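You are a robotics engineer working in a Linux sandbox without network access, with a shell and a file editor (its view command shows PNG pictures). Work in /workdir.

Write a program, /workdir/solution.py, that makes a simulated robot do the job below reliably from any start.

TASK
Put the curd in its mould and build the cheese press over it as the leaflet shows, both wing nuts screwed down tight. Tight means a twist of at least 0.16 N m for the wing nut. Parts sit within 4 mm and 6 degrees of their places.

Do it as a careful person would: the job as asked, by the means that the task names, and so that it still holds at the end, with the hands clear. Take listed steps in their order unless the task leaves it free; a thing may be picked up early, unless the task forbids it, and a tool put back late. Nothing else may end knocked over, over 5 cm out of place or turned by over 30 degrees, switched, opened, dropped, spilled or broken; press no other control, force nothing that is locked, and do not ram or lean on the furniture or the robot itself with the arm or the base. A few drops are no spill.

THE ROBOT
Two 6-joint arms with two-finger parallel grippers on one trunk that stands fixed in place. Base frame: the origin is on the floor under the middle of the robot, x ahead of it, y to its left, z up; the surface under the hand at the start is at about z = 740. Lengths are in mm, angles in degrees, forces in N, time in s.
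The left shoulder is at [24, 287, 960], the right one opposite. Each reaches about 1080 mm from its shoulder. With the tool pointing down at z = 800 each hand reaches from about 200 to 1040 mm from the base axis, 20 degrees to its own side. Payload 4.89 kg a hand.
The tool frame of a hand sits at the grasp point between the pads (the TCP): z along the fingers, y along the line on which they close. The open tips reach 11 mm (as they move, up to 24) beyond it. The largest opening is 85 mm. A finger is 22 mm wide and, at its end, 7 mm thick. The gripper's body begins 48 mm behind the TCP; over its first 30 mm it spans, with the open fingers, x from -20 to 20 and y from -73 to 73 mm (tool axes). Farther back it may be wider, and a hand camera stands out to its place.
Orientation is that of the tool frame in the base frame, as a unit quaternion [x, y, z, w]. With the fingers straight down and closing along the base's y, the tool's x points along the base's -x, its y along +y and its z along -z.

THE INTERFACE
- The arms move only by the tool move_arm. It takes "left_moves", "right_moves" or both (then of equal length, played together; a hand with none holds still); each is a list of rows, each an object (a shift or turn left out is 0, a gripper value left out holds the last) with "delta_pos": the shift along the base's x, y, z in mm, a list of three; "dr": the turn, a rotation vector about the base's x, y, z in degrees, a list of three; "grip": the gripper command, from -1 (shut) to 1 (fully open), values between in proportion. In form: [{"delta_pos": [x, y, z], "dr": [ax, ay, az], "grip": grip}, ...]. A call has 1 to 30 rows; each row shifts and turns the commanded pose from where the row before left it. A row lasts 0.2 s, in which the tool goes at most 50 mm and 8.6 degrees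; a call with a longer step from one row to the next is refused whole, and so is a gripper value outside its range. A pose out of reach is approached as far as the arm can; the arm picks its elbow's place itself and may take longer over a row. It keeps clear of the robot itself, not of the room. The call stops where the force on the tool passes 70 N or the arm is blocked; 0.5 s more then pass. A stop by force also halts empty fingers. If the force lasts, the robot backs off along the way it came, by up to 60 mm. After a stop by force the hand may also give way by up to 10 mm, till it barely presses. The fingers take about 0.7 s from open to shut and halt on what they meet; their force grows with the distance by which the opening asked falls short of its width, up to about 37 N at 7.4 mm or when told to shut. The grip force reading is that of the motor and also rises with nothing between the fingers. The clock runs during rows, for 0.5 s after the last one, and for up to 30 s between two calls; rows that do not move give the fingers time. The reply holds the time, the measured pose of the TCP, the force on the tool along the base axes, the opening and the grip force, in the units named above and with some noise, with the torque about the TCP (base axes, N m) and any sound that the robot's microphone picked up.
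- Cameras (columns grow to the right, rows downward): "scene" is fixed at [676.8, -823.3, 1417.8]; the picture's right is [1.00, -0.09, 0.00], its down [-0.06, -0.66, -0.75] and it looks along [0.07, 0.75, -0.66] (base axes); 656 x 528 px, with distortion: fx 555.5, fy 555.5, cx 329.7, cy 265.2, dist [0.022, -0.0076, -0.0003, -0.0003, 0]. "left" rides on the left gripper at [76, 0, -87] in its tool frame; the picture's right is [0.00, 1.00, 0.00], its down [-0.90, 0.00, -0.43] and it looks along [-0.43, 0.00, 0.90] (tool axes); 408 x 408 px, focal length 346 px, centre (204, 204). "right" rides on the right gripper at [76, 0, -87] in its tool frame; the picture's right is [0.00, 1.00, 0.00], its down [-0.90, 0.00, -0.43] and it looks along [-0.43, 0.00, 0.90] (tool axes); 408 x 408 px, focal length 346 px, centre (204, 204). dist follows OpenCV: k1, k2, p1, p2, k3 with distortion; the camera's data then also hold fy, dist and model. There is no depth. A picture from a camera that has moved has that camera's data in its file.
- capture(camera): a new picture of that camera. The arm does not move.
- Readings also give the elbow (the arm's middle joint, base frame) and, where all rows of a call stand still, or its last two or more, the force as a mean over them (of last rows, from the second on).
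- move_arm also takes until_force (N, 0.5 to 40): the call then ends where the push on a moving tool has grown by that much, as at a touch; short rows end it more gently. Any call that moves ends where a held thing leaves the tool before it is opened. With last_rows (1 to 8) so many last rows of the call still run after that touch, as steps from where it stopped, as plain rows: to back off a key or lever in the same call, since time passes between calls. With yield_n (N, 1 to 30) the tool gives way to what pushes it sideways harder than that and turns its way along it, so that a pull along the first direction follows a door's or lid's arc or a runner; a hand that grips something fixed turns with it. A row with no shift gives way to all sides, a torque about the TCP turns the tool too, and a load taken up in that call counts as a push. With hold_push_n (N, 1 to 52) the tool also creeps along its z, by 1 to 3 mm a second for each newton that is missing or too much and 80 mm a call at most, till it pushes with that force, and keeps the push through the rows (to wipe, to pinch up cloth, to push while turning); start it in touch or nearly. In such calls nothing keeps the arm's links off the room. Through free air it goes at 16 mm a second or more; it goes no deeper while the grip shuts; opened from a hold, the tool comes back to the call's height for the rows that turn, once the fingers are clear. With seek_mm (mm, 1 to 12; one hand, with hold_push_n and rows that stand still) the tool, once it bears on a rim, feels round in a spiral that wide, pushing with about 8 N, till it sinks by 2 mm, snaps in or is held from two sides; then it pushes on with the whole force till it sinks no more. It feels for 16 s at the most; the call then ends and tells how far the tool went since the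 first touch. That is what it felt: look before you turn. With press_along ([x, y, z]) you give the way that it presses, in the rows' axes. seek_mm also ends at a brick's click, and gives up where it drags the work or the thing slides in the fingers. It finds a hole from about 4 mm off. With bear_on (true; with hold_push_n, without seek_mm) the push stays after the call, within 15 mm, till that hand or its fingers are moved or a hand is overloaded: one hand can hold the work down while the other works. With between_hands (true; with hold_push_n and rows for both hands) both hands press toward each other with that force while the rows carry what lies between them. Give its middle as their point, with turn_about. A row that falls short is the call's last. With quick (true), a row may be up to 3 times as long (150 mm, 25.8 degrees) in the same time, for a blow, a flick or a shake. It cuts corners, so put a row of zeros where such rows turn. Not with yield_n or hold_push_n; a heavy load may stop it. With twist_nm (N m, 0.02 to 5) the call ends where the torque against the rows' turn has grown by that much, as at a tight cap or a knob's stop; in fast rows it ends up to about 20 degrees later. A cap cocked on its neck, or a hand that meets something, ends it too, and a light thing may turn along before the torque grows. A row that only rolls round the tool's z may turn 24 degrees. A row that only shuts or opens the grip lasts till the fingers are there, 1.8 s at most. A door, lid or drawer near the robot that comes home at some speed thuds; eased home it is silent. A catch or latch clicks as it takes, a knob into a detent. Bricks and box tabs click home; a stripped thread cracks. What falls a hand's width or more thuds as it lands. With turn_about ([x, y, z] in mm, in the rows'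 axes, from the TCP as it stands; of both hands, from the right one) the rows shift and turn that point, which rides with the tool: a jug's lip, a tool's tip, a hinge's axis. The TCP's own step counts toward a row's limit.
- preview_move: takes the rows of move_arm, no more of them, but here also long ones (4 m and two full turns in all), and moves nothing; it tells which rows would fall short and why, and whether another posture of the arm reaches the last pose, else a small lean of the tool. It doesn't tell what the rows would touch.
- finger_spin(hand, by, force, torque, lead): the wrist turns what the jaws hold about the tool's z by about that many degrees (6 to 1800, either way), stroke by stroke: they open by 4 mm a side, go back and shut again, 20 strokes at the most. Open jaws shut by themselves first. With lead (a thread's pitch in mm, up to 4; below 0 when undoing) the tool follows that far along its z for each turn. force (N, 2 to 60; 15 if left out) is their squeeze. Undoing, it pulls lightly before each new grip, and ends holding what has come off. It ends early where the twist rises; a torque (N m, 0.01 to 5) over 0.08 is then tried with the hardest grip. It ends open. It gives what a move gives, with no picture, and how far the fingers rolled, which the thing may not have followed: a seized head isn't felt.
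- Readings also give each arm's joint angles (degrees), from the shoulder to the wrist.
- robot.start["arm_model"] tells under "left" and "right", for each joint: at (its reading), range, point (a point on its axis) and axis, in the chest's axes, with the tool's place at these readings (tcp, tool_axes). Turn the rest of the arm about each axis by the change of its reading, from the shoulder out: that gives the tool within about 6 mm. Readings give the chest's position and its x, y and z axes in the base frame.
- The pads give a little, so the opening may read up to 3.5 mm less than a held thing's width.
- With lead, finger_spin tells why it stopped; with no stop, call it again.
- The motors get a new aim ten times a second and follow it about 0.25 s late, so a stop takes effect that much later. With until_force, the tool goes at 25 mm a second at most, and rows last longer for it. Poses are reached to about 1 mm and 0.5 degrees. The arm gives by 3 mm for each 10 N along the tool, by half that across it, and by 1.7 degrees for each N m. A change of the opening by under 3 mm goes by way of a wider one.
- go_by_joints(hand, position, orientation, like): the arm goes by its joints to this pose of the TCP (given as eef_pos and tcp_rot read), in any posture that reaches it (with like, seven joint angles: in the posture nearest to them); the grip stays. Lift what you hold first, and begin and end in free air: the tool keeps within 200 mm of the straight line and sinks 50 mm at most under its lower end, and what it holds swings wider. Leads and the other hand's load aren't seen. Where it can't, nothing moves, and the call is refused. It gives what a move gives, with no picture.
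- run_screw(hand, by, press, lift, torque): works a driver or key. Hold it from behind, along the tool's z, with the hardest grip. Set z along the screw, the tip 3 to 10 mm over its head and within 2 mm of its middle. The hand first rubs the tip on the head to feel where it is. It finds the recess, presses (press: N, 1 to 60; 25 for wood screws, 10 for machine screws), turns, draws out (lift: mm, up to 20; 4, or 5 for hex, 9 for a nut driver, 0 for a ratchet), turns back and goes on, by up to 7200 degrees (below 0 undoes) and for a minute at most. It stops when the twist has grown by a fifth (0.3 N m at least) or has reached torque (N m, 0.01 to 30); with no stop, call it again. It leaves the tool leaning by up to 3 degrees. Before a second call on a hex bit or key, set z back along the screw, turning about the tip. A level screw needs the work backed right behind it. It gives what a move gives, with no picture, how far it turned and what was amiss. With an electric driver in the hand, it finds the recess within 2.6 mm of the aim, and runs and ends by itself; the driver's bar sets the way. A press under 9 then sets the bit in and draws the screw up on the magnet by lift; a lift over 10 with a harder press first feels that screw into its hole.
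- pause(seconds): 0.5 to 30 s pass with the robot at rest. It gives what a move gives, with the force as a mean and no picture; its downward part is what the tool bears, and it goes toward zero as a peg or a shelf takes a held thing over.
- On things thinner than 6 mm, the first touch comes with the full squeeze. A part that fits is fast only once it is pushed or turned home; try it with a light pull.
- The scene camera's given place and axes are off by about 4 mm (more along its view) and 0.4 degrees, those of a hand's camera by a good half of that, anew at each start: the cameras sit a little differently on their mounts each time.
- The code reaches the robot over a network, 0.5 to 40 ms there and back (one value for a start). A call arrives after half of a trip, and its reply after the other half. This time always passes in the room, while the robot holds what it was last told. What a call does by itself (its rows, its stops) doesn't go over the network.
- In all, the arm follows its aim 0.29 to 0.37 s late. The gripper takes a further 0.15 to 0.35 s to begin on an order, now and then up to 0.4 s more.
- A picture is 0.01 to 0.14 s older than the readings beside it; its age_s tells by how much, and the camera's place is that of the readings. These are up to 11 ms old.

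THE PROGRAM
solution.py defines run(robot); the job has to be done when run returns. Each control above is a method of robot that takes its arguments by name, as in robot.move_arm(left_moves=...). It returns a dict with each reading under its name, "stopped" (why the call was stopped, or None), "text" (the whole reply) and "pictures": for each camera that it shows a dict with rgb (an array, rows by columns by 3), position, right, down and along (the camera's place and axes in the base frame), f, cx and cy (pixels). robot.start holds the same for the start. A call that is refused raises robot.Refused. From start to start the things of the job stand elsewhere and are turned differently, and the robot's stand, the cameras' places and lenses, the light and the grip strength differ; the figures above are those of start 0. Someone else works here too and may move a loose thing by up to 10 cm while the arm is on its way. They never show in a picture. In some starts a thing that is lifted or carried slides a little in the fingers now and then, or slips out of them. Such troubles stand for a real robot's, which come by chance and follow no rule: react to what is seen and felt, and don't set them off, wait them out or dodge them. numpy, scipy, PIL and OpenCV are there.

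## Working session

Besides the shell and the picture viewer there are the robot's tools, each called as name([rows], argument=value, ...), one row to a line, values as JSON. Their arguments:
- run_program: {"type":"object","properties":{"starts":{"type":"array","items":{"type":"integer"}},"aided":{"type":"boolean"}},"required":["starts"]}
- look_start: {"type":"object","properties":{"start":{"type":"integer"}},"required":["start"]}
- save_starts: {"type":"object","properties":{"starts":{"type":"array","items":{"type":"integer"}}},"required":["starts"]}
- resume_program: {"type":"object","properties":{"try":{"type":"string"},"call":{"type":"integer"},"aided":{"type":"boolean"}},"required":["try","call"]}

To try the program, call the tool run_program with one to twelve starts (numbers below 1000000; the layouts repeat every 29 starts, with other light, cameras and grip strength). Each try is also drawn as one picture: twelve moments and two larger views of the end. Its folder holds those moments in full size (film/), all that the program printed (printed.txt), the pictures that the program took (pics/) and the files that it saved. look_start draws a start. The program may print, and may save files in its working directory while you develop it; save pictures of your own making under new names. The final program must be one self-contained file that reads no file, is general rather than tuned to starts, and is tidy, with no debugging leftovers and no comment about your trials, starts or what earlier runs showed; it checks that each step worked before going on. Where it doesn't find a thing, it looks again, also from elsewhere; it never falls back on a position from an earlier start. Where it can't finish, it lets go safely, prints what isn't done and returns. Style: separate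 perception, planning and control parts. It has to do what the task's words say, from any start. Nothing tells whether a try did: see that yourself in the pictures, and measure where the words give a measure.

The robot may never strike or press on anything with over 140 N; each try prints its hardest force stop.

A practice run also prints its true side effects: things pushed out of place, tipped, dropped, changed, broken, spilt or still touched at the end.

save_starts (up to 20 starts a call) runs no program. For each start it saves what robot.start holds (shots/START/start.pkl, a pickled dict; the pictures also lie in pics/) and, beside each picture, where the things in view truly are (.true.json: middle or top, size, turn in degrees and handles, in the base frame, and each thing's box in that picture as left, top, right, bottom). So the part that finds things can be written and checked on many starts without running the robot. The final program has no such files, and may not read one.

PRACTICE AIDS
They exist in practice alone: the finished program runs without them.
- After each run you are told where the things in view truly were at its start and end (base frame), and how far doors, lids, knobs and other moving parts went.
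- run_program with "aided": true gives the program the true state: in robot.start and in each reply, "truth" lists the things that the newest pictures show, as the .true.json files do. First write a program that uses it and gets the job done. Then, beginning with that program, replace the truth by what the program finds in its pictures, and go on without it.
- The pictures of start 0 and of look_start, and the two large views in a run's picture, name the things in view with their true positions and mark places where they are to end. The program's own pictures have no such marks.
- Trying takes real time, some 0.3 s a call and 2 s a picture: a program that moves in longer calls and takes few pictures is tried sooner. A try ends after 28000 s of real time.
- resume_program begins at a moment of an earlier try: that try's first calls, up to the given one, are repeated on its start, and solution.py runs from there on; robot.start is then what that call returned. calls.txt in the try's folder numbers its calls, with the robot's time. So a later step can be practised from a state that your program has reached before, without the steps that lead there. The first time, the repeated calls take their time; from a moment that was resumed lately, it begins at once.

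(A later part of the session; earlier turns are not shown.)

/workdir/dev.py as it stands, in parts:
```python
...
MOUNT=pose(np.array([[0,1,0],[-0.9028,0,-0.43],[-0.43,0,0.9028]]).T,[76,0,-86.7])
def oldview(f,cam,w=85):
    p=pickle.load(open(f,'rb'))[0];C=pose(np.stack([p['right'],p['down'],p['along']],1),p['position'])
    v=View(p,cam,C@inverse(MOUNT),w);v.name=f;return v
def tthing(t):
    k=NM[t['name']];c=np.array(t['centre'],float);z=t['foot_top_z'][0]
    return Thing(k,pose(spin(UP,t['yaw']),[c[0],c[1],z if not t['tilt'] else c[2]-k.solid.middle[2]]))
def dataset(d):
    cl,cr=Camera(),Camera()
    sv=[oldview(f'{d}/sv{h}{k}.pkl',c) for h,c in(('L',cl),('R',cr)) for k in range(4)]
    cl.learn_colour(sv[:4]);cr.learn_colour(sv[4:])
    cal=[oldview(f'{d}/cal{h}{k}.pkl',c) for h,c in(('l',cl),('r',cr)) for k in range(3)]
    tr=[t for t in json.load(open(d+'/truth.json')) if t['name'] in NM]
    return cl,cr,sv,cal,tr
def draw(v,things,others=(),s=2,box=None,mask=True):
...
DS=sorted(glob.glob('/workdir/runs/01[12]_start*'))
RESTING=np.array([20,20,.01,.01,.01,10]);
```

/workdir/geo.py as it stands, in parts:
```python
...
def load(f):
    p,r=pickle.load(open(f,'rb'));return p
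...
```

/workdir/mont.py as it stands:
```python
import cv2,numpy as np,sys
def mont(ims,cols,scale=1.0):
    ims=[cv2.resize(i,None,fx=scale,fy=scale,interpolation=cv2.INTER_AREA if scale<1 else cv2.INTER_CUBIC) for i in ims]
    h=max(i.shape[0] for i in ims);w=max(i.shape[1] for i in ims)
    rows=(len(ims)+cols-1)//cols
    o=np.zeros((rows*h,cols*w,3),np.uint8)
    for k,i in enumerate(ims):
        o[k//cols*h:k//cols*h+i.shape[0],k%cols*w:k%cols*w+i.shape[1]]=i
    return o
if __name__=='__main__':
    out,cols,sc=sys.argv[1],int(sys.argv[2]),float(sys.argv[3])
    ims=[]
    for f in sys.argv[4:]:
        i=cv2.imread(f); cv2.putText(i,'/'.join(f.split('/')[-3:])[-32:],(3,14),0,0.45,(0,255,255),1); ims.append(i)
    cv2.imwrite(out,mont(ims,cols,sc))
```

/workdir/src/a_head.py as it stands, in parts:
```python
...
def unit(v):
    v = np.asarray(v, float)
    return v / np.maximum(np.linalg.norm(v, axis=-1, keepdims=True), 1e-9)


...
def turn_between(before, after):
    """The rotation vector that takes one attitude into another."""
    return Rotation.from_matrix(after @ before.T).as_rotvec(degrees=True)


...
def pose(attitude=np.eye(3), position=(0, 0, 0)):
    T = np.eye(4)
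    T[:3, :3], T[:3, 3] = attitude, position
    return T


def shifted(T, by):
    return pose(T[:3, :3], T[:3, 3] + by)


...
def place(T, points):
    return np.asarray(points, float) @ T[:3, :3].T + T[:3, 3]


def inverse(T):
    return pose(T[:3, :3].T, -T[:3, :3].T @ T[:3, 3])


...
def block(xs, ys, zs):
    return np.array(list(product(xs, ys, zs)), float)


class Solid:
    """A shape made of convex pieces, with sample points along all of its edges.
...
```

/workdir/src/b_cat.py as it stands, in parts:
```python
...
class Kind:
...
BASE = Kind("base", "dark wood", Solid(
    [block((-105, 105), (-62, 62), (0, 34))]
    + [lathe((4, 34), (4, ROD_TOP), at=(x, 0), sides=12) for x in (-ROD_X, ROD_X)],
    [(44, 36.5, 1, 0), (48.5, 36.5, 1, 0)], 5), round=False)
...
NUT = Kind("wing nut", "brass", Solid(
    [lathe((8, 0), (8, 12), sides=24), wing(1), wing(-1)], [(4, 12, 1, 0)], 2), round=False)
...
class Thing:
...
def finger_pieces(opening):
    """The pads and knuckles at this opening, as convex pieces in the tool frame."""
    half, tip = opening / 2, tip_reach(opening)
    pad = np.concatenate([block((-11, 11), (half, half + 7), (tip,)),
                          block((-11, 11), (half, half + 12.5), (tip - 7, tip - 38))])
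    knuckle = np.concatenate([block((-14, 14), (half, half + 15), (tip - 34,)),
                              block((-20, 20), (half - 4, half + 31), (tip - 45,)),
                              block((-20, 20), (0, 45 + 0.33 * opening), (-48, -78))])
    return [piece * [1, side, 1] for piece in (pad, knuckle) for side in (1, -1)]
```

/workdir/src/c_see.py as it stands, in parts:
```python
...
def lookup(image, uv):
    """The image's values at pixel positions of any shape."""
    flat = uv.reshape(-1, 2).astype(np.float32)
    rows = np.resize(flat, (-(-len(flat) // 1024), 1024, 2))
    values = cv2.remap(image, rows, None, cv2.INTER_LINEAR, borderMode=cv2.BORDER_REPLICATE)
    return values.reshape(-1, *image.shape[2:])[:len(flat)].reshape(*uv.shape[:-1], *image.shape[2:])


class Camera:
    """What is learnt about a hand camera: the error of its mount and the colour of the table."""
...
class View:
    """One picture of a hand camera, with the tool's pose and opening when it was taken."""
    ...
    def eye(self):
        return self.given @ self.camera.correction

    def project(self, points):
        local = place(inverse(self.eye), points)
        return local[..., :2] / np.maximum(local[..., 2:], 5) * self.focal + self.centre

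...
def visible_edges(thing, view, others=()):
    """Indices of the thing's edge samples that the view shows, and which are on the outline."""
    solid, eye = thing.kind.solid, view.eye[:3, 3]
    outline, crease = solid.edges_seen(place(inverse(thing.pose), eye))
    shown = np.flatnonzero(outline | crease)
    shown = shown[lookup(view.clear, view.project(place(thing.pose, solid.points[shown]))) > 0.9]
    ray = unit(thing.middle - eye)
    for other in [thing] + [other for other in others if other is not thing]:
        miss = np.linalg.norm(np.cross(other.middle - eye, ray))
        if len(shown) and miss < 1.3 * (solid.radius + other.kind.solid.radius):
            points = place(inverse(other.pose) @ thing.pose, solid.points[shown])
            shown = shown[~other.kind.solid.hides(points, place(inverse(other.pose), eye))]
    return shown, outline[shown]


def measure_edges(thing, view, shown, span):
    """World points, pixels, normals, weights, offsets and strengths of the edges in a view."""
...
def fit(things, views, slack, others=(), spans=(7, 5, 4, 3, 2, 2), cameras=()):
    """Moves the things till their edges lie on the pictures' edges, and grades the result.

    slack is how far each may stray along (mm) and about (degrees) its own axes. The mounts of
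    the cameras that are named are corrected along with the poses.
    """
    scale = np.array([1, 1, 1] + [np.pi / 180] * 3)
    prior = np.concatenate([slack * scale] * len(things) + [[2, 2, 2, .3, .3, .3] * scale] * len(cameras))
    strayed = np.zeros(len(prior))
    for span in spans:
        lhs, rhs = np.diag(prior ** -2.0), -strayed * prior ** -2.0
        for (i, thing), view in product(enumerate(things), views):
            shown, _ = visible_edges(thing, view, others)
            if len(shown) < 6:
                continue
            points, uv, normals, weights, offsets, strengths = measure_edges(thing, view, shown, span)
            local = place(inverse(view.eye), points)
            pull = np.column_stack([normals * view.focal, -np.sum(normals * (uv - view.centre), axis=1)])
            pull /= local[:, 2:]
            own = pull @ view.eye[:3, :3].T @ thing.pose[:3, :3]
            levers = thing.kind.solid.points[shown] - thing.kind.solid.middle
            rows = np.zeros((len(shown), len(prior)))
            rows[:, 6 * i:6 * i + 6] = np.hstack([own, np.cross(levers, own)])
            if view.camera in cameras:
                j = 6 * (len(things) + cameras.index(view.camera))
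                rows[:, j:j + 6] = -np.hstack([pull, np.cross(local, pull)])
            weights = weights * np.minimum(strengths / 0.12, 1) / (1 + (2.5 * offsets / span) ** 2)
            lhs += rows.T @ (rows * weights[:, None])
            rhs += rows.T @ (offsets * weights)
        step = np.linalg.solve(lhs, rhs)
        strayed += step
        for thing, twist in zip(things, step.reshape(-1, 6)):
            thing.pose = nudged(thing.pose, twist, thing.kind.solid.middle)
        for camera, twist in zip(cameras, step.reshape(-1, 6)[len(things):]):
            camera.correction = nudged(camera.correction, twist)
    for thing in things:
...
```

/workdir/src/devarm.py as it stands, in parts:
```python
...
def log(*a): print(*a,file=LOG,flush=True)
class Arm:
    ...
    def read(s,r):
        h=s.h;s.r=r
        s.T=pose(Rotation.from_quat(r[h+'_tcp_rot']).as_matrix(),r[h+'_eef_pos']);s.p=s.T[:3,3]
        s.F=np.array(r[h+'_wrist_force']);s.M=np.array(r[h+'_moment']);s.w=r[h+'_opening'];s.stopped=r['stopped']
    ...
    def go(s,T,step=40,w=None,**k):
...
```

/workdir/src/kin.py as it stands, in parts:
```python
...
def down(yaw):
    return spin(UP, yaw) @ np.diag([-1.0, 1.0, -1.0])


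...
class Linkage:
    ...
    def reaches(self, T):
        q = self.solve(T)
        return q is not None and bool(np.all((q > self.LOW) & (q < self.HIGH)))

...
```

View /workdir/tmp/m.png

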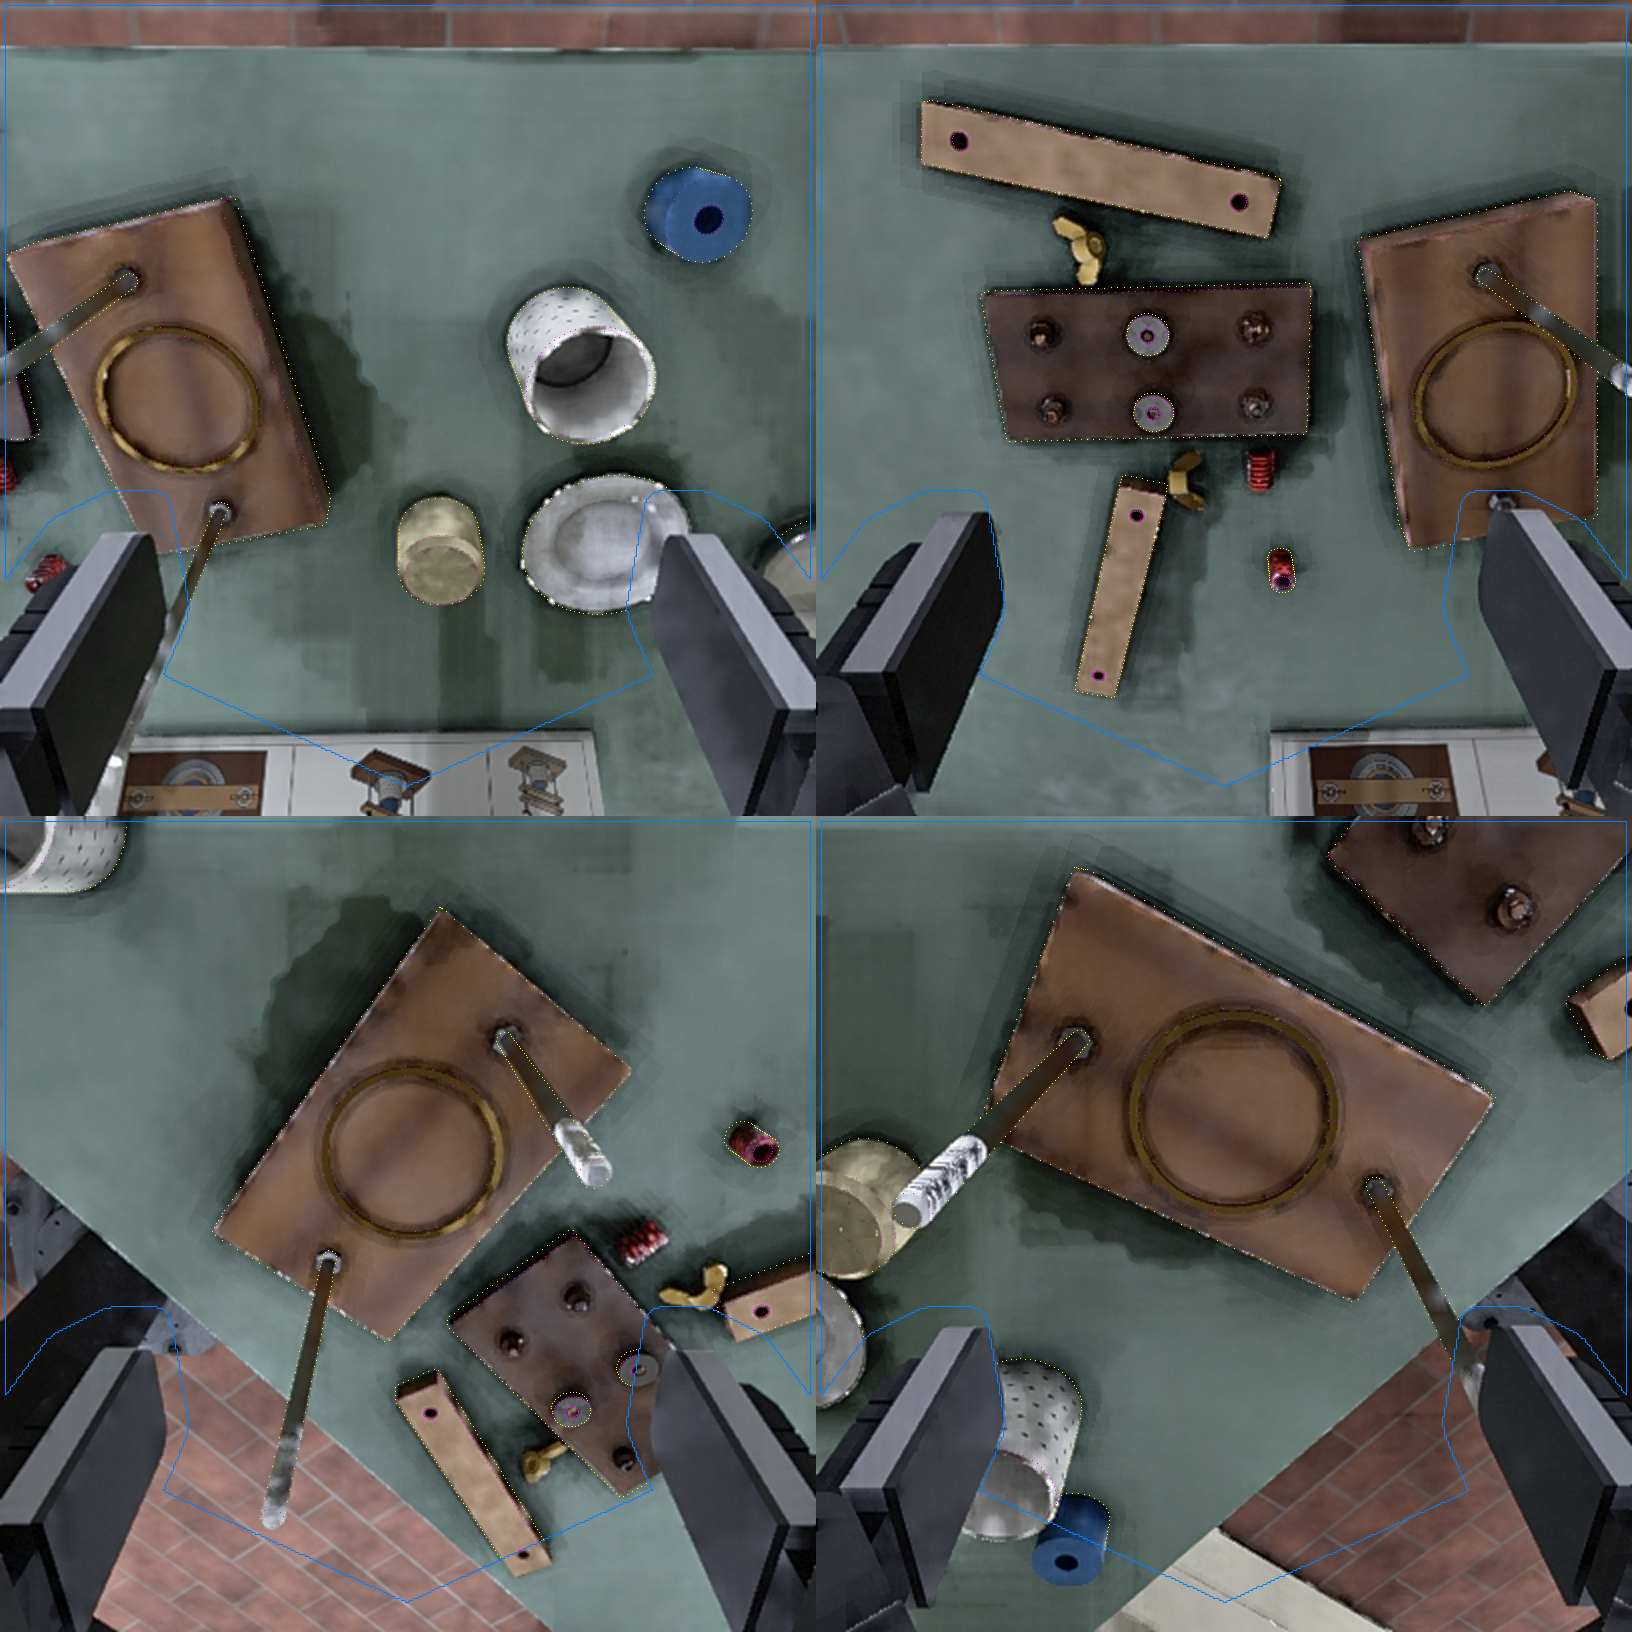

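```bash
cd /workdir && python3 - <<'E'
exec(open('dev.py').read())
ims=[]
M=np.median([cv2.imread(f'shots/{s}/pics/000_{h}.png') for s in range(40) for h in('left','right')],0).astype(np.uint8)
c=Camera()
v=oldview('runs/011_start19/svL0.pkl',c);v.rgb=M[:,:,::-1].astype(np.float32)
vs=[v,oldview('runs/008_start24/curd_over.pkl',c,0),oldview('runs/008_start24/push_over.pkl',c,45.3),oldview('runs/010_start24/spr0_over.pkl',c,17.7)]
for v in vs:
    im=draw(v,[],mask=False);im=(255*(im/255.)**0.7).astype(np.uint8)
    for pc in v.fingers:
        cv2.polylines(im,[cv2.convexHull(((v.project(place(v.tool,pc))+.5)*2).round().astype(np.int32))],True,(0,255,255),1)
    ims.append(im[400:])
cv2.imwrite('tmp/m.png',mont(ims,2))
E
```

```text
(no output)
```

View /workdir/tmp/m.png

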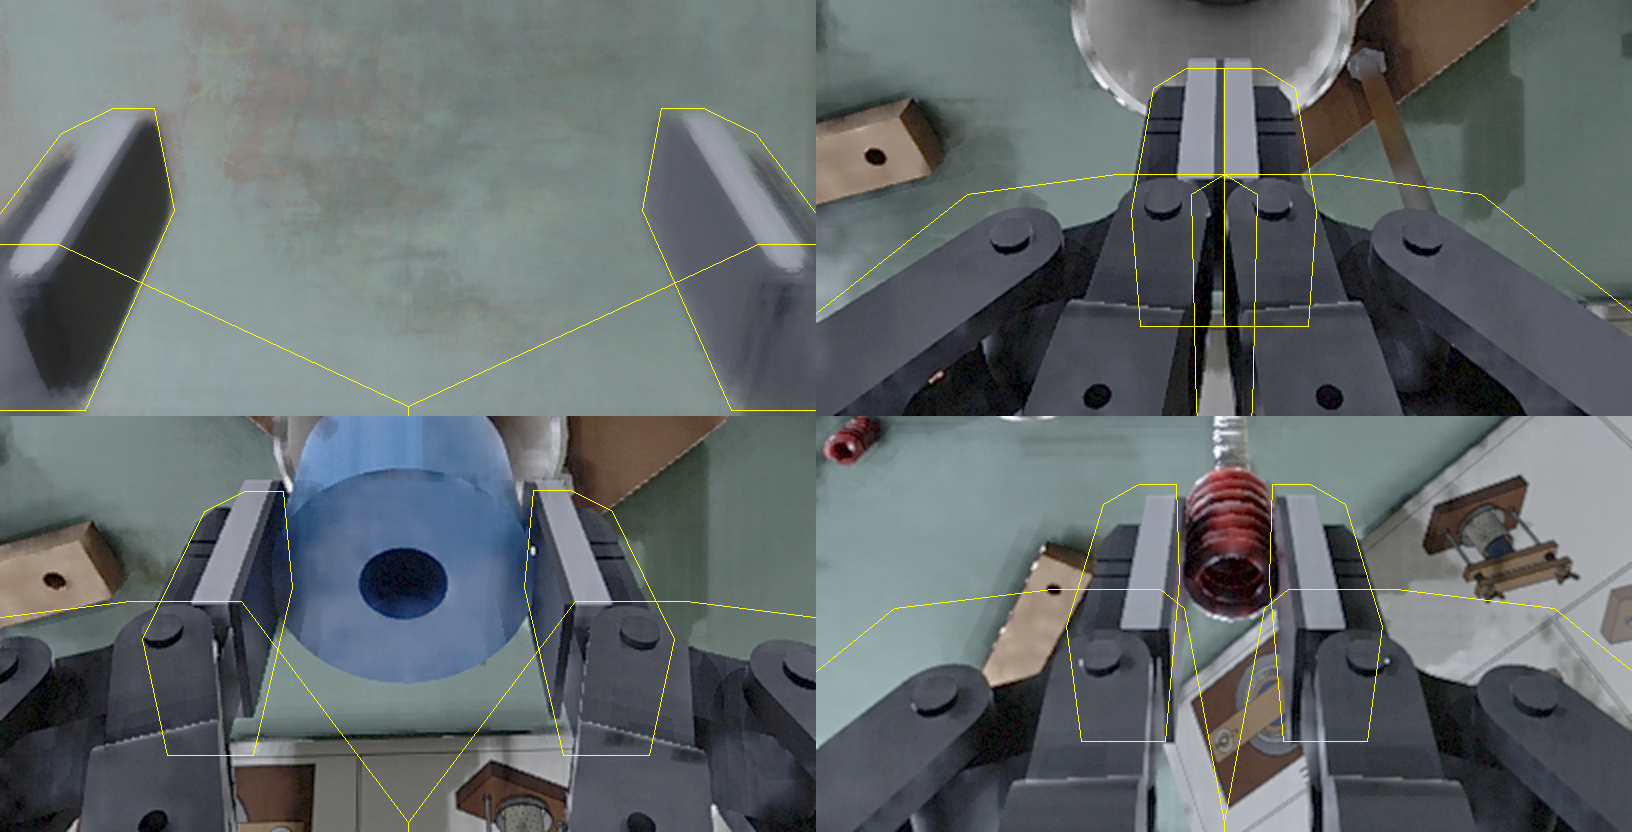

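```bash
cd /workdir && python3 - <<'E'
import re
s=open('src/b_cat.py').read()
s=s.replace("block((-20, 20), (0, 45 + 0.33 * opening), (-48, -78))])","block((-20, 20), (half - 4, 45 + 0.33 * opening), (-48, -78))])")
s+='''PADS = Kind("open pads", "grey", Solid(
    [block((-11, 11), (side * 42.5, side * 49), (-26.7, 10.8)) for side in (1, -1)], spacing=1.5))


'''
open('src/b_cat.py','w').write(s)
s=open('src/c_see.py').read()
s=s.replace('''    shown = shown[lookup(view.clear, view.project(place(thing.pose, solid.points[shown]))) > 0.9]
''','''    if thing.kind is PADS:
        return shown[solid.points[shown, 2] > -18], None
    shown = shown[lookup(view.clear, view.project(place(thing.pose, solid.points[shown]))) > 0.9]
''')
s=s.replace('''    for span in spans:
        lhs, rhs = np.diag(prior ** -2.0), -strayed * prior ** -2.0
        for (i, thing), view in product(enumerate(things), views):
''','''    sights = list(product(things, views))
    sights += [(Thing(PADS, view.tool), view) for view in views if view.camera in cameras]
    for span in spans:
        lhs, rhs = np.diag(prior ** -2.0), -strayed * prior ** -2.0
        for thing, view in sights:
''')
s=s.replace('''            own = pull @ view.eye[:3, :3].T @ thing.pose[:3, :3]
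            levers = thing.kind.solid.points[shown] - thing.kind.solid.middle
            rows = np.zeros((len(shown), len(prior)))
            rows[:, 6 * i:6 * i + 6] = np.hstack([own, np.cross(levers, own)])
''','''            rows = np.zeros((len(shown), len(prior)))
            if thing in things:
                own = pull @ view.eye[:3, :3].T @ thing.pose[:3, :3]
                levers = thing.kind.solid.points[shown] - thing.kind.solid.middle
                i = 6 * things.index(thing)
                rows[:, i:i + 6] = np.hstack([own, np.cross(levers, own)])
''')
open('src/c_see.py','w').write(s)
s=open('dev.py').read()
s=s.replace('''v=View(p,cam,C@inverse(MOUNT),w)''','''v=View(p,cam,C@inverse(mount_of(f,p)),w)''')
s=s.replace('''def oldview''','''def mount_of(f,p):
    import re,os
    lay=int(re.search(r'start(\\d+)',f).group(1));n=os.path.basename(f)
    h='left' if n[:3] in('svL',) or n[:4]=='call' or n[:3] in('pan','mou','cur','fol','pus') else 'right'
    if not os.path.exists(f'/workdir/shots/{lay}/start.pkl'): return MOUNT
    d=pickle.load(open(f'/workdir/shots/{lay}/start.pkl','rb'));q=d['pictures'][h]
    return inverse(pose(Rotation.from_quat(d[h+'_tcp_rot']).as_matrix(),d[h+'_eef_pos']))@pose(Rotation.from_matrix(np.stack([q['right'],q['down'],q['along']],1)).as_matrix(),q['position'])
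def oldview''')
open('dev.py','w').write(s)
E
python3 - <<'E'
exec(open('dev.py').read())
for s in range(0,40):
    d=pickle.load(open(f'shots/{s}/start.pkl','rb'))
    if s==0:out=[];ims=[]
    for h in('left','right'):
        c=Camera();v=View(d['pictures'][h],c,pose(Rotation.from_quat(d[h+'_tcp_rot']).as_matrix(),d[h+'_eef_pos']),85)
        fit([],[v],RESTING,spans=(14,12,9,6,4,3,2,2),cameras=[c])
        out.append(np.r_[c.correction[:3,3],turn_between(np.eye(3),c.correction[:3,:3]),(inverse(v.tool)@v.eye)[:3,3]])
        if s<2:ims.append(draw(v,[Thing(PADS,v.tool)],s=4,mask=False)[950:,:] ) if 0 else None
out=np.array(out);print(out.mean(0),out.std(0));print(out[:8])
im=draw(v,[],s=4,mask=False);sh,_=visible_edges(Thing(PADS,v.tool),v)
for x,y in (v.project(place(v.tool,PADS.solid.points[sh]))+.5)*4-.5:cv2.circle(im,(int(round(x)),int(round(y))),1,(0,255,255),-1)
cv2.imwrite('tmp/m.png',im[980:])
E
```

```text
[ -0.28   0.13  -0.64   0.02   0.05  -0.11  75.92  -0.12 -87.28] [1.06 1.47 2.46 0.09 0.2  0.31 1.67 1.   2.26]
[[ -0.83  -2.35   0.54   0.14   0.16  -0.06  75.6   -0.73 -85.2 ]
 [ -1.08   1.63  -1.01  -0.06   0.04  -0.01  74.16  -0.93 -88.31]
 [ -2.06   1.15  -4.26  -0.03   0.01  -0.04  75.39  -0.06 -90.64]
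 [ -0.31   2.16   1.14  -0.17   0.05  -0.05  73.16   0.19 -86.79]
 [  0.83   2.95   0.87  -0.07   0.11   0.12  73.66  -0.16 -87.18]
 [  0.99   3.42  -2.38  -0.09   0.12  -0.45  73.93   0.69 -90.22]
 [ -0.63   0.26  -0.73  -0.06   0.11  -0.22  76.38  -2.43 -87.27]
 [  2.13  -2.34  -0.63   0.04   0.19  -0.09  77.99   1.37 -86.36]]
```

View /workdir/tmp/m.png

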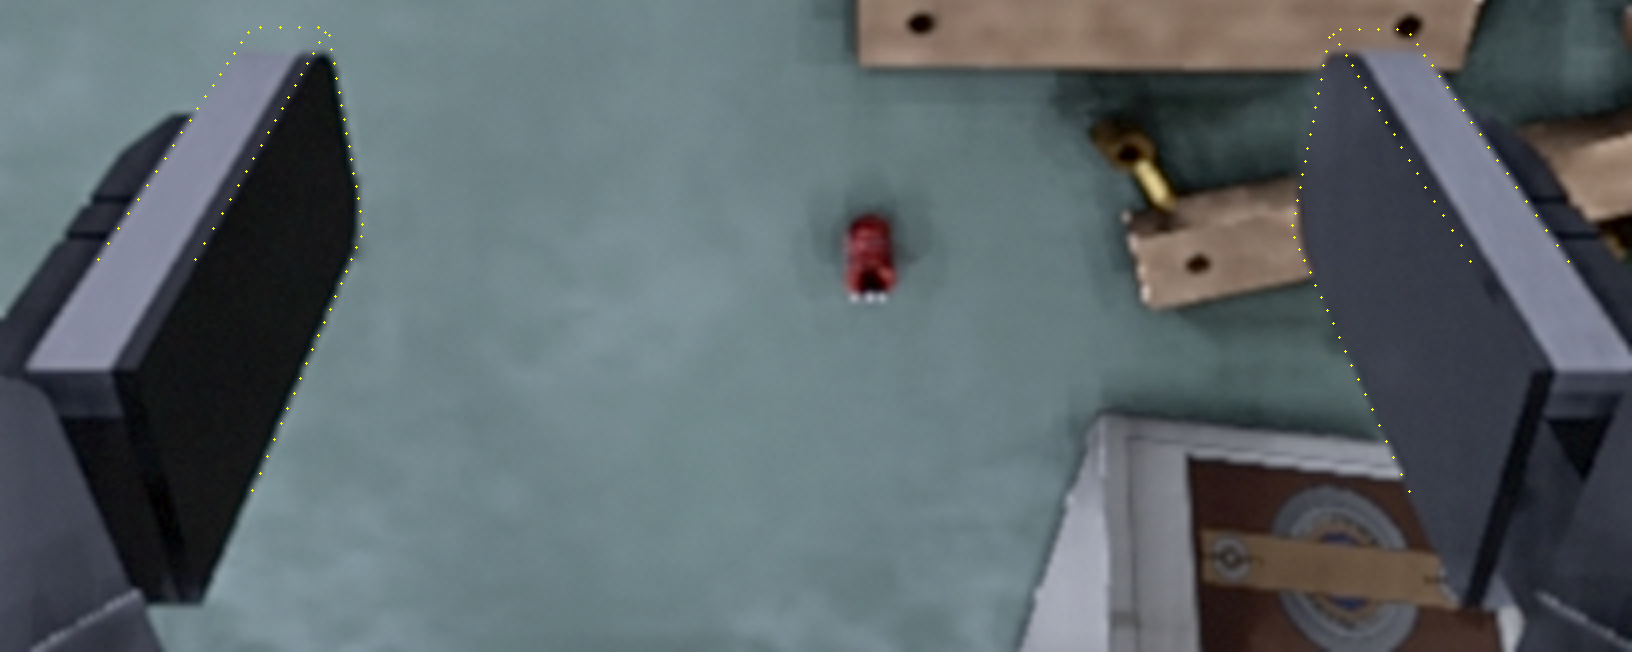

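```bash
cd /workdir && python3 - <<'E'
s=open('src/b_cat.py').read()
i=s.index('PADS = Kind')
s=s[:i]+'''PADS = Kind("open pads", "grey", Solid(
    [np.concatenate([block((11,), (43.8, 49.3), (-26.7, 10.8)), block((-11,), (42.5, 49.3), (-26.7, 10.8))])
     * [1, side, 1] for side in (1, -1)], spacing=1.5))


'''
open('src/b_cat.py','w').write(s)
s=open('src/c_see.py').read()
s=s.replace("return shown[solid.points[shown, 2] > -18], None","return shown[np.abs(solid.tangents[shown, 0]) < 0.5], None")
s+='''def find_pads(view):
    """Shifts the camera's mount till the open pads are drawn on their picture."""
    pads = Thing(PADS, view.tool)
    shown, _ = visible_edges(pads, view)
    points, _, normals, *_ = measure_edges(pads, view, shown, 2)
    shifts = block(*[np.arange(-8, 8.1, 0.8)] * 3)
    uv = view.project(points - shifts[:, None])
    grey = np.log(view.texture[..., 0] + 20)
    contrast = np.abs(lookup(grey, uv + 1.5 * normals) - lookup(grey, uv - 1.5 * normals))
    ends = np.abs(PADS.solid.tangents[shown, 1]) > 0.5
    best = shifts[np.argmax(np.minimum(contrast, 0.4) @ (1 + 2 * ends))]
    view.camera.correction = inverse(view.given) @ shifted(view.eye, best)


'''
open('src/c_see.py','w').write(s)
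E
cat > tmp/pads.py <<'E'
exec(open('dev.py').read())
out=[];res={}
for s in range(0,40):
    d=pickle.load(open(f'shots/{s}/start.pkl','rb'))
    for h in('left','right'):
        c=Camera();v=View(d['pictures'][h],c,pose(Rotation.from_quat(d[h+'_tcp_rot']).as_matrix(),d[h+'_eef_pos']),85)
        find_pads(v);fit([],[v],RESTING,spans=(4,3,2,2),cameras=[c])
        out.append(np.r_[c.correction[:3,3],turn_between(np.eye(3),c.correction[:3,:3]),(inverse(v.tool)@v.eye)[:3,3]])
        th=Thing(PADS,v.tool);sh,_=visible_edges(th,v);_,uv,n,w,o,st=measure_edges(th,v,sh,2)
        for P,t,oo,ss in zip(PADS.solid.points[sh],PADS.solid.tangents[sh],o,st):
            key=(round(P[0]),round(abs(P[1]),1),'z',bool(P[2]>-8)) if abs(t[2])>.5 else (round(P[0]),'y',round(P[2]))
            if ss>0.1:res.setdefault(key,[]).append(oo)
out=np.array(out);print(out.mean(0),out.std(0))
for k,v_ in res.items():print(k,len(v_),np.median(v_).round(2),np.std(v_).round(2))
im=draw(v,[],s=4,mask=False);sh,_=visible_edges(Thing(PADS,v.tool),v)
for x,y in (v.project(place(v.tool,PADS.solid.points[sh]))+.5)*4-.5:cv2.circle(im,(int(round(x)),int(round(y))),1,(0,255,255),-1)
cv2.imwrite('tmp/m.png',im[980:])
E
python3 tmp/pads.py
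```

```text
[ -0.32   0.36  -0.21  -0.1    0.02  -0.02  75.52  -0.16 -86.98] [1.7  1.69 3.23 0.13 0.09 0.13 1.67 1.46 3.05]
(11, 'y', -27) 626 0.18 0.24
(-11, np.float64(42.5), 'z', False) 1860 -0.18 0.29
(-11, np.float64(42.5), 'z', True) 2012 -0.19 0.47
(11, np.float64(43.8), 'z', False) 1893 -0.44 0.17
(11, np.float64(43.8), 'z', True) 1803 -0.29 0.33
(11, np.float64(49.3), 'z', False) 1677 -0.6 0.25
(11, np.float64(49.3), 'z', True) 1576 -0.63 0.31
(11, 'y', 11) 116 0.02 1.0
(-11, 'y', -27) 505 -0.36 0.6
```

```bash
cd /workdir && sed -i 's/(43.8, 49.3), (-26.7, 10.8)), block((-11,), (42.5, 49.3)/(44, 49.1), (-26.7, 10.8)), block((-11,), (42.5, 49.1)/' src/b_cat.py && python3 tmp/pads.py | head -8 && cat > tmp/cal.py <<'E'
exec(open('dev.py').read())
import collections
err=collections.defaultdict(list);res=collections.defaultdict(list);keep={}
for d in DS:
    if int(d.split('start')[1])>39:continue
    cl,cr,sv,cal,tr=dataset(d);tr=[t for t in tr if not t['tilt']]
    find_pads(sv[0]);find_pads(sv[4]);th=[tthing(t) for t in tr]
    fit(th,sv+cal,RESTING,th,spans=(5,4,3,3,2,2),cameras=[cl,cr]);keep[d]=(cl.correction,cr.correction)
    e=np.array([(t.middle-u['centre'])[:2] for t,u in zip(th,tr)])
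    print(d[-7:],np.median(e,0),e.std(0),*[np.r_[c.correction[:3,3],turn_between(np.eye(3),c.correction[:3,:3])] for c in(cl,cr)])
    for t,u,ee in zip(th,tr,e):
        err[t.kind.name].append(np.r_[ee,t.quality]);S=t.kind.solid
        for v in sv+cal:
            sh,ol=visible_edges(t,v,th)
            if len(sh)<6:continue
            P,uv,n,w,o,st=measure_edges(t,v,sh,3);dep=place(inverse(v.eye),P)[:,2]/v.focal
            if S.faces[sh].size:
                for p,tg,oo,ss,l,dd,nn,uu in zip(S.points[sh],S.tangents[sh],o,st,ol,dep,n,uv):
                    if t.kind is NUT or ss<.06:continue
                    r=np.hypot(*p[:2])
                    if abs(tg[2])>.5:key='side'+('rodtop' if p[2]>180 and t.kind is BASE else 'rod' if t.kind is BASE and p[2]>35 else '')
                    elif t.kind.round or(t.kind is BASE and r<50):
                        key=f'r{r:.0f} z{p[2]:.0f}'
                    else:key=f"{'x' if abs(tg[1])>.99 else 'y' if abs(tg[0])>.99 else 'o'} z{p[2]:.0f}"
                    rad=v.project(place(t.pose,p+unit(p*FLAT if 'o ' not in key else (p-[np.sign(p[0])*77,0,0])*FLAT)))-uu
                    if key[0] in 'ro':oo=oo*np.sign(rad@nn)
                    res[(t.kind.name,key,'out' if l else 'crease')].append(oo*dd)
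pickle.dump(keep,open('tmp/corr.pkl','wb'))
for k,v in err.items():print(k,np.mean(v,0),np.std(v,0),np.min(v,0)[2].round(2))
for k in sorted(res):
    v=np.array(res[k])
    if len(v)>100:print(k,len(v),np.percentile(v,[20,50,80]))
E
python3 tmp/cal.py
```

```text
[ -0.31   0.37  -0.25  -0.09   0.01  -0.02  75.53  -0.15 -87.02] [1.68 1.71 3.23 0.11 0.09 0.13 1.63 1.41 3.09]
(11, 'y', -27) 468 0.16 0.25
(-11, np.float64(42.5), 'z', False) 1859 -0.22 0.29
(-11, np.float64(42.5), 'z', True) 2017 -0.24 0.47
(11, np.float64(44.0), 'z', False) 1893 0.13 0.15
(11, np.float64(44.0), 'z', True) 1802 0.2 0.29
(11, np.float64(49.1), 'z', False) 1678 0.06 0.17
(11, np.float64(49.1), 'z', True) 1565 -0.04 0.29
start11 [-0.34  0.22] [0.62 0.71] [ 0.31  1.61 -3.52  0.33  0.24 -0.06] [-0.72  1.5   1.21  0.15  0.05 -0.19]
start16 [-0.81  0.53] [0.76 0.38] [-1.24  2.76  2.39  0.13 -0.02  0.09] [ 0.86  2.43 -0.88 -0.13 -0.04 -0.01]
start17 [0.37 1.35] [0.66 0.57] [-2.36 -0.27 -0.29 -0.09  0.35 -0.24] [ 0.52  0.49 -1.54 -0.1   0.1   0.12]
start19 [ 0.72 -0.85] [0.8  0.56] [ 0.76 -5.65  4.32 -0.38 -0.07 -0.18] [-2.9   0.81 -1.03 -0.02 -0.    0.12]
start21 [-0.43  0.81] [1.11 0.74] [-3.87 -1.76  6.71  0.01  0.17  0.  ] [-0.33 -3.13  5.61 -0.11  0.22 -0.02]
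_start3 [ 0.12 -1.64] [0.72 0.41] [ 0.57  0.26 -1.12 -0.03 -0.4  -0.03] [ 2.94 -2.34 -1.03 -0.03 -0.17 -0.01]
start30 [ 0.2  -0.64] [0.73 0.48] [ 3.44  0.9   0.47  0.03 -0.23 -0.08] [ 1.01 -1.68 -1.77 -0.05  0.02  0.01]
start33 [ 0.5  -0.33] [0.56 0.29] [-0.38 -0.92 -4.67 -0.37  0.04  0.09] [ 1.37  1.87  1.36  0.17 -0.11  0.07]
start35 [-0.16  1.2 ] [0.35 0.46] [-3.88  0.16 -0.02 -0.04  0.27  0.12] [-3.54  1.39 -3.89  0.28  0.34  0.04]
start37 [0.14 0.53] [0.46 0.48] [-2.69  3.08 -1.14 -0.08  0.16  0.16] [-1.89 -0.04  2.07 -0.04  0.37  0.03]
start38 [0.78 0.24] [0.7  0.41] [-2.72  0.43  0.59 -0.23  0.28  0.19] [-1.66 -0.41 -0.3  -0.04  0.15  0.17]
start39 [-0.8   0.88] [0.65 0.58] [-3.96  2.7  -2.58  0.18 -0.12 -0.08] [-0.68  1.07 -1.73  0.16 -0.14 -0.03]
base [-0.15  0.23  0.49] [0.77 0.77 0.04] 0.44
pan [ 0.18 -0.16  0.71] [0.71 1.18 0.03] 0.66
mould [-0.03  0.28  0.72] [0.72 1.12 0.03] 0.69
curd [-0.11  0.39  0.78] [1.19 0.92 0.03] 0.7
follower [-0.02  0.35  0.72] [1.32 1.54 0.05] 0.65
pusher [0.1  0.39 0.82] [1.29 1.27 0.06] 0.7
bar [0.16 0.38 0.82] [0.58 0.95 0.06] 0.68
spring [0.2  0.24 0.68] [0.46 0.81 0.04] 0.61
washer [0.11 0.17 0.79] [0.38 0.73 0.03] 0.73
wing nut [-0.23  0.42  0.75] [0.69 0.86 0.06] 0.66
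peg board [0.26 0.16 0.65] [0.34 0.73 0.07] 0.52
saucer [-1.6  -0.58  0.61] [0.88 0.88 0.03] 0.57
('bar', 'o z16', 'crease') 3978 [-1.32 -0.49  0.39]
('bar', 'side', 'crease') 397 [-0.66  0.17  1.11]
('bar', 'side', 'out') 826 [-1.08 -0.32  0.34]
('bar', 'x z0', 'out') 804 [-1.26 -0.28  0.68]
('bar', 'x z16', 'crease') 845 [-0.07  0.32  0.88]
('bar', 'x z16', 'out') 771 [-0.42  0.02  0.46]
('bar', 'y z0', 'out') 4773 [-0.99 -0.32  0.2 ]
('bar', 'y z16', 'crease') 4827 [-0.31  0.19  0.75]
('bar', 'y z16', 'out') 4884 [-0.33  0.03  0.44]
('base', 'o z219', 'crease') 621 [-0.9  -0.08  0.74]
('base', 'o z219', 'out') 657 [-0.94 -0.21  0.39]
('base', 'o z34', 'out') 1196 [-0.87  0.15  1.35]
('base', 'r44 z36', 'crease') 2242 [-0.03  0.5   1.03]
('base', 'r48 z36', 'crease') 2217 [-0.46  0.06  0.61]
('base', 'side', 'crease') 180 [-0.85  0.13  1.34]
('base', 'side', 'out') 1092 [-1.78 -0.96 -0.23]
('base', 'siderod', 'out') 10377 [-0.81 -0.04  0.75]
('base', 'siderodtop', 'out') 2225 [-0.74 -0.03  0.65]
('base', 'x z0', 'out') 1011 [-1.67 -0.66  0.55]
('base', 'x z34', 'crease') 879 [-0.45  0.3   1.1 ]
('base', 'x z34', 'out') 3805 [-1.34 -0.62  0.1 ]
('base', 'y z0', 'out') 3137 [-1.76 -0.95  0.05]
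('base', 'y z34', 'crease') 2866 [-0.64  0.03  0.95]
('base', 'y z34', 'out') 5301 [-1.02 -0.38  0.14]
('curd', 'r24 z54', 'crease') 1789 [-0.59  0.    0.71]
('curd', 'r24 z54', 'out') 195 [-0.5   0.08  0.37]
('curd', 'r28 z49', 'crease') 928 [-0.49  0.03  0.69]
('curd', 'r28 z49', 'out') 876 [-0.81 -0.12  0.39]
('curd', 'r28 z5', 'out') 1227 [-0.62 -0.07  0.49]
('curd', 'side', 'out') 1686 [-0.67  0.02  0.56]
('follower', 'r29 z0', 'out') 1283 [-1.78 -0.92  0.25]
('follower', 'r29 z12', 'crease') 1142 [-0.17  0.27  0.92]
('follower', 'r29 z12', 'out') 1281 [-0.42 -0.06  0.25]
('follower', 'r7 z12', 'out') 322 [-2.11 -0.34  1.22]
('follower', 'r7 z33', 'crease') 248 [-2.16 -1.36  1.01]
('follower', 'r7 z33', 'out') 281 [-1.99 -1.25 -0.06]
('follower', 'side', 'out') 737 [-0.97 -0.07  0.45]
('mould', 'r31 z74', 'crease') 747 [-0.94  0.01  1.6 ]
('mould', 'r34 z0', 'out') 1910 [-1.24 -0.4   0.23]
('mould', 'r34 z74', 'crease') 1244 [-2.21 -0.33  0.53]
('mould', 'r34 z74', 'out') 1153 [-0.69  0.07  0.66]
('mould', 'side', 'out') 1594 [-0.09  0.47  1.  ]
('pan', 'r42 z0', 'out') 573 [-2.87 -1.    2.78]
('pan', 'r49 z21', 'crease') 1081 [0.32 1.68 2.45]
('pan', 'r52 z21', 'crease') 584 [-0.62  0.09  0.77]
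('pan', 'r52 z21', 'out') 3002 [-0.47  0.11  0.75]
('pan', 'side', 'out') 431 [-1.07 -0.19  0.64]
('peg board', 'side', 'crease') 119 [-0.75 -0.    0.82]
('peg board', 'side', 'out') 250 [-1.29 -0.68 -0.02]
('peg board', 'x z0', 'out') 1396 [-1.71 -0.26  2.26]
('peg board', 'x z10', 'crease') 1941 [-0.52  0.02  0.76]
('peg board', 'x z10', 'out') 1291 [-1.48 -0.59  0.14]
('peg board', 'y z0', 'out') 2217 [-1.11 -0.27  0.69]
('peg board', 'y z10', 'crease') 2113 [-0.43  0.31  1.27]
('peg board', 'y z10', 'out') 3429 [-0.86 -0.26  0.29]
('pusher', 'r23 z0', 'out') 557 [-0.75 -0.13  0.49]
('pusher', 'r23 z36', 'crease') 437 [-0.25  0.27  1.21]
('pusher', 'r23 z36', 'out') 500 [-0.42  0.07  0.4 ]
('pusher', 'r8 z36', 'crease') 620 [-1.1  -0.63 -0.28]
('pusher', 'side', 'out') 707 [-0.56 -0.04  0.64]
('saucer', 'r60 z16', 'out') 6475 [-2.2  -0.56  0.86]
('spring', 'r5 z28', 'crease') 2636 [-0.6   0.22  1.47]
('spring', 'r9 z0', 'out') 1465 [-1.77 -1.04 -0.17]
('spring', 'r9 z28', 'crease') 1429 [-1.34 -0.07  1.06]
('spring', 'r9 z28', 'out') 1456 [-2.13 -0.94 -0.24]
('spring', 'side', 'out') 3496 [-1.04 -0.46  0.1 ]
('washer', 'r12 z0', 'out') 1837 [-2.69 -1.79 -0.62]
('washer', 'r12 z5', 'crease') 1807 [0.02 0.32 0.73]
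('washer', 'r12 z5', 'out') 1845 [-0.17  0.13  0.44]
('washer', 'r4 z5', 'crease') 2228 [-0.7  -0.2   0.13]
('washer', 'side', 'out') 413 [-0.37  0.04  0.44]
```

```bash
cd /workdir && cat > src/t5.py <<'E'
def run(robot):
    L,R=Arm(robot,'left'),Arm(robot,'right');tr={}
    def cap(a,n,wait=True):
        r0=robot.pause(seconds=0.6) if wait else a.r
        r=robot.capture(camera=a.h);p=r['pictures'][a.h];cv2.imwrite(n+'.png',p['rgb'][:,:,::-1])
        pickle.dump((p,{k:v for k,v in r0.items() if k!='pictures'}),open(n+'.pkl','wb'))
        for t in r['truth']: tr[(t['name'],tuple(t['centre']))]=t
    for t in robot.start['truth']: tr[(t['name'],tuple(t['centre']))]=t
    def both(TL,TR):
        n=int(np.ceil(max(np.linalg.norm(T[:3,3]-a.aim[:3,3]) for a,T in((L,TL),(R,TR)))/48))
        rows=[[dict(delta_pos=list((T[:3,3]-a.aim[:3,3])/n))]*n for a,T in((L,TL),(R,TR))]
        r=robot.move_arm(left_moves=rows[0],right_moves=rows[1])
        for a,T in((L,TL),(R,TR)):a.read(r);a.aim=T
    for k,(x,yl,yr) in enumerate([(545,170,-400),(790,170,-400),(790,460,-130),(545,460,-130)]):
        both(pose(down(0),[x,yl,1070]),pose(down(0),[x,yr,1070]))
        if k==1:cap(L,'early',False)
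        cap(L,f'svL{k}');cap(R,f'svR{k}')
    B=np.array([t for t in tr.values() if t['name']=='press base'][0]['centre'])
    def calib(a):
        for k,(yaw,z,back) in enumerate([(0,1000,30),(-110,1040,50),(110,1000,20)]):
            yaw=yaw-a.link.side*20;Rm=down(yaw);p=np.array([B[0],B[1],z])+Rm[:,0]*back
            while not a.link.reaches(pose(Rm,p)): p=p+10*unit((a.link.shoulder-p)*[1,1,0])
            a.go(pose(Rm,p),step=48);cap(a,f'cal{a.h[0]}{k}')
    R.go(pose(down(0),[500,-450,1070]),step=48);calib(L);L.go(pose(down(0),[500,450,1070]),step=48);calib(R)
    json.dump(list(tr.values()),open('truth.json','w'))
E
cat src/kin.py src/devarm.py src/t5.py > solution.py
```

```text
(no output)
```

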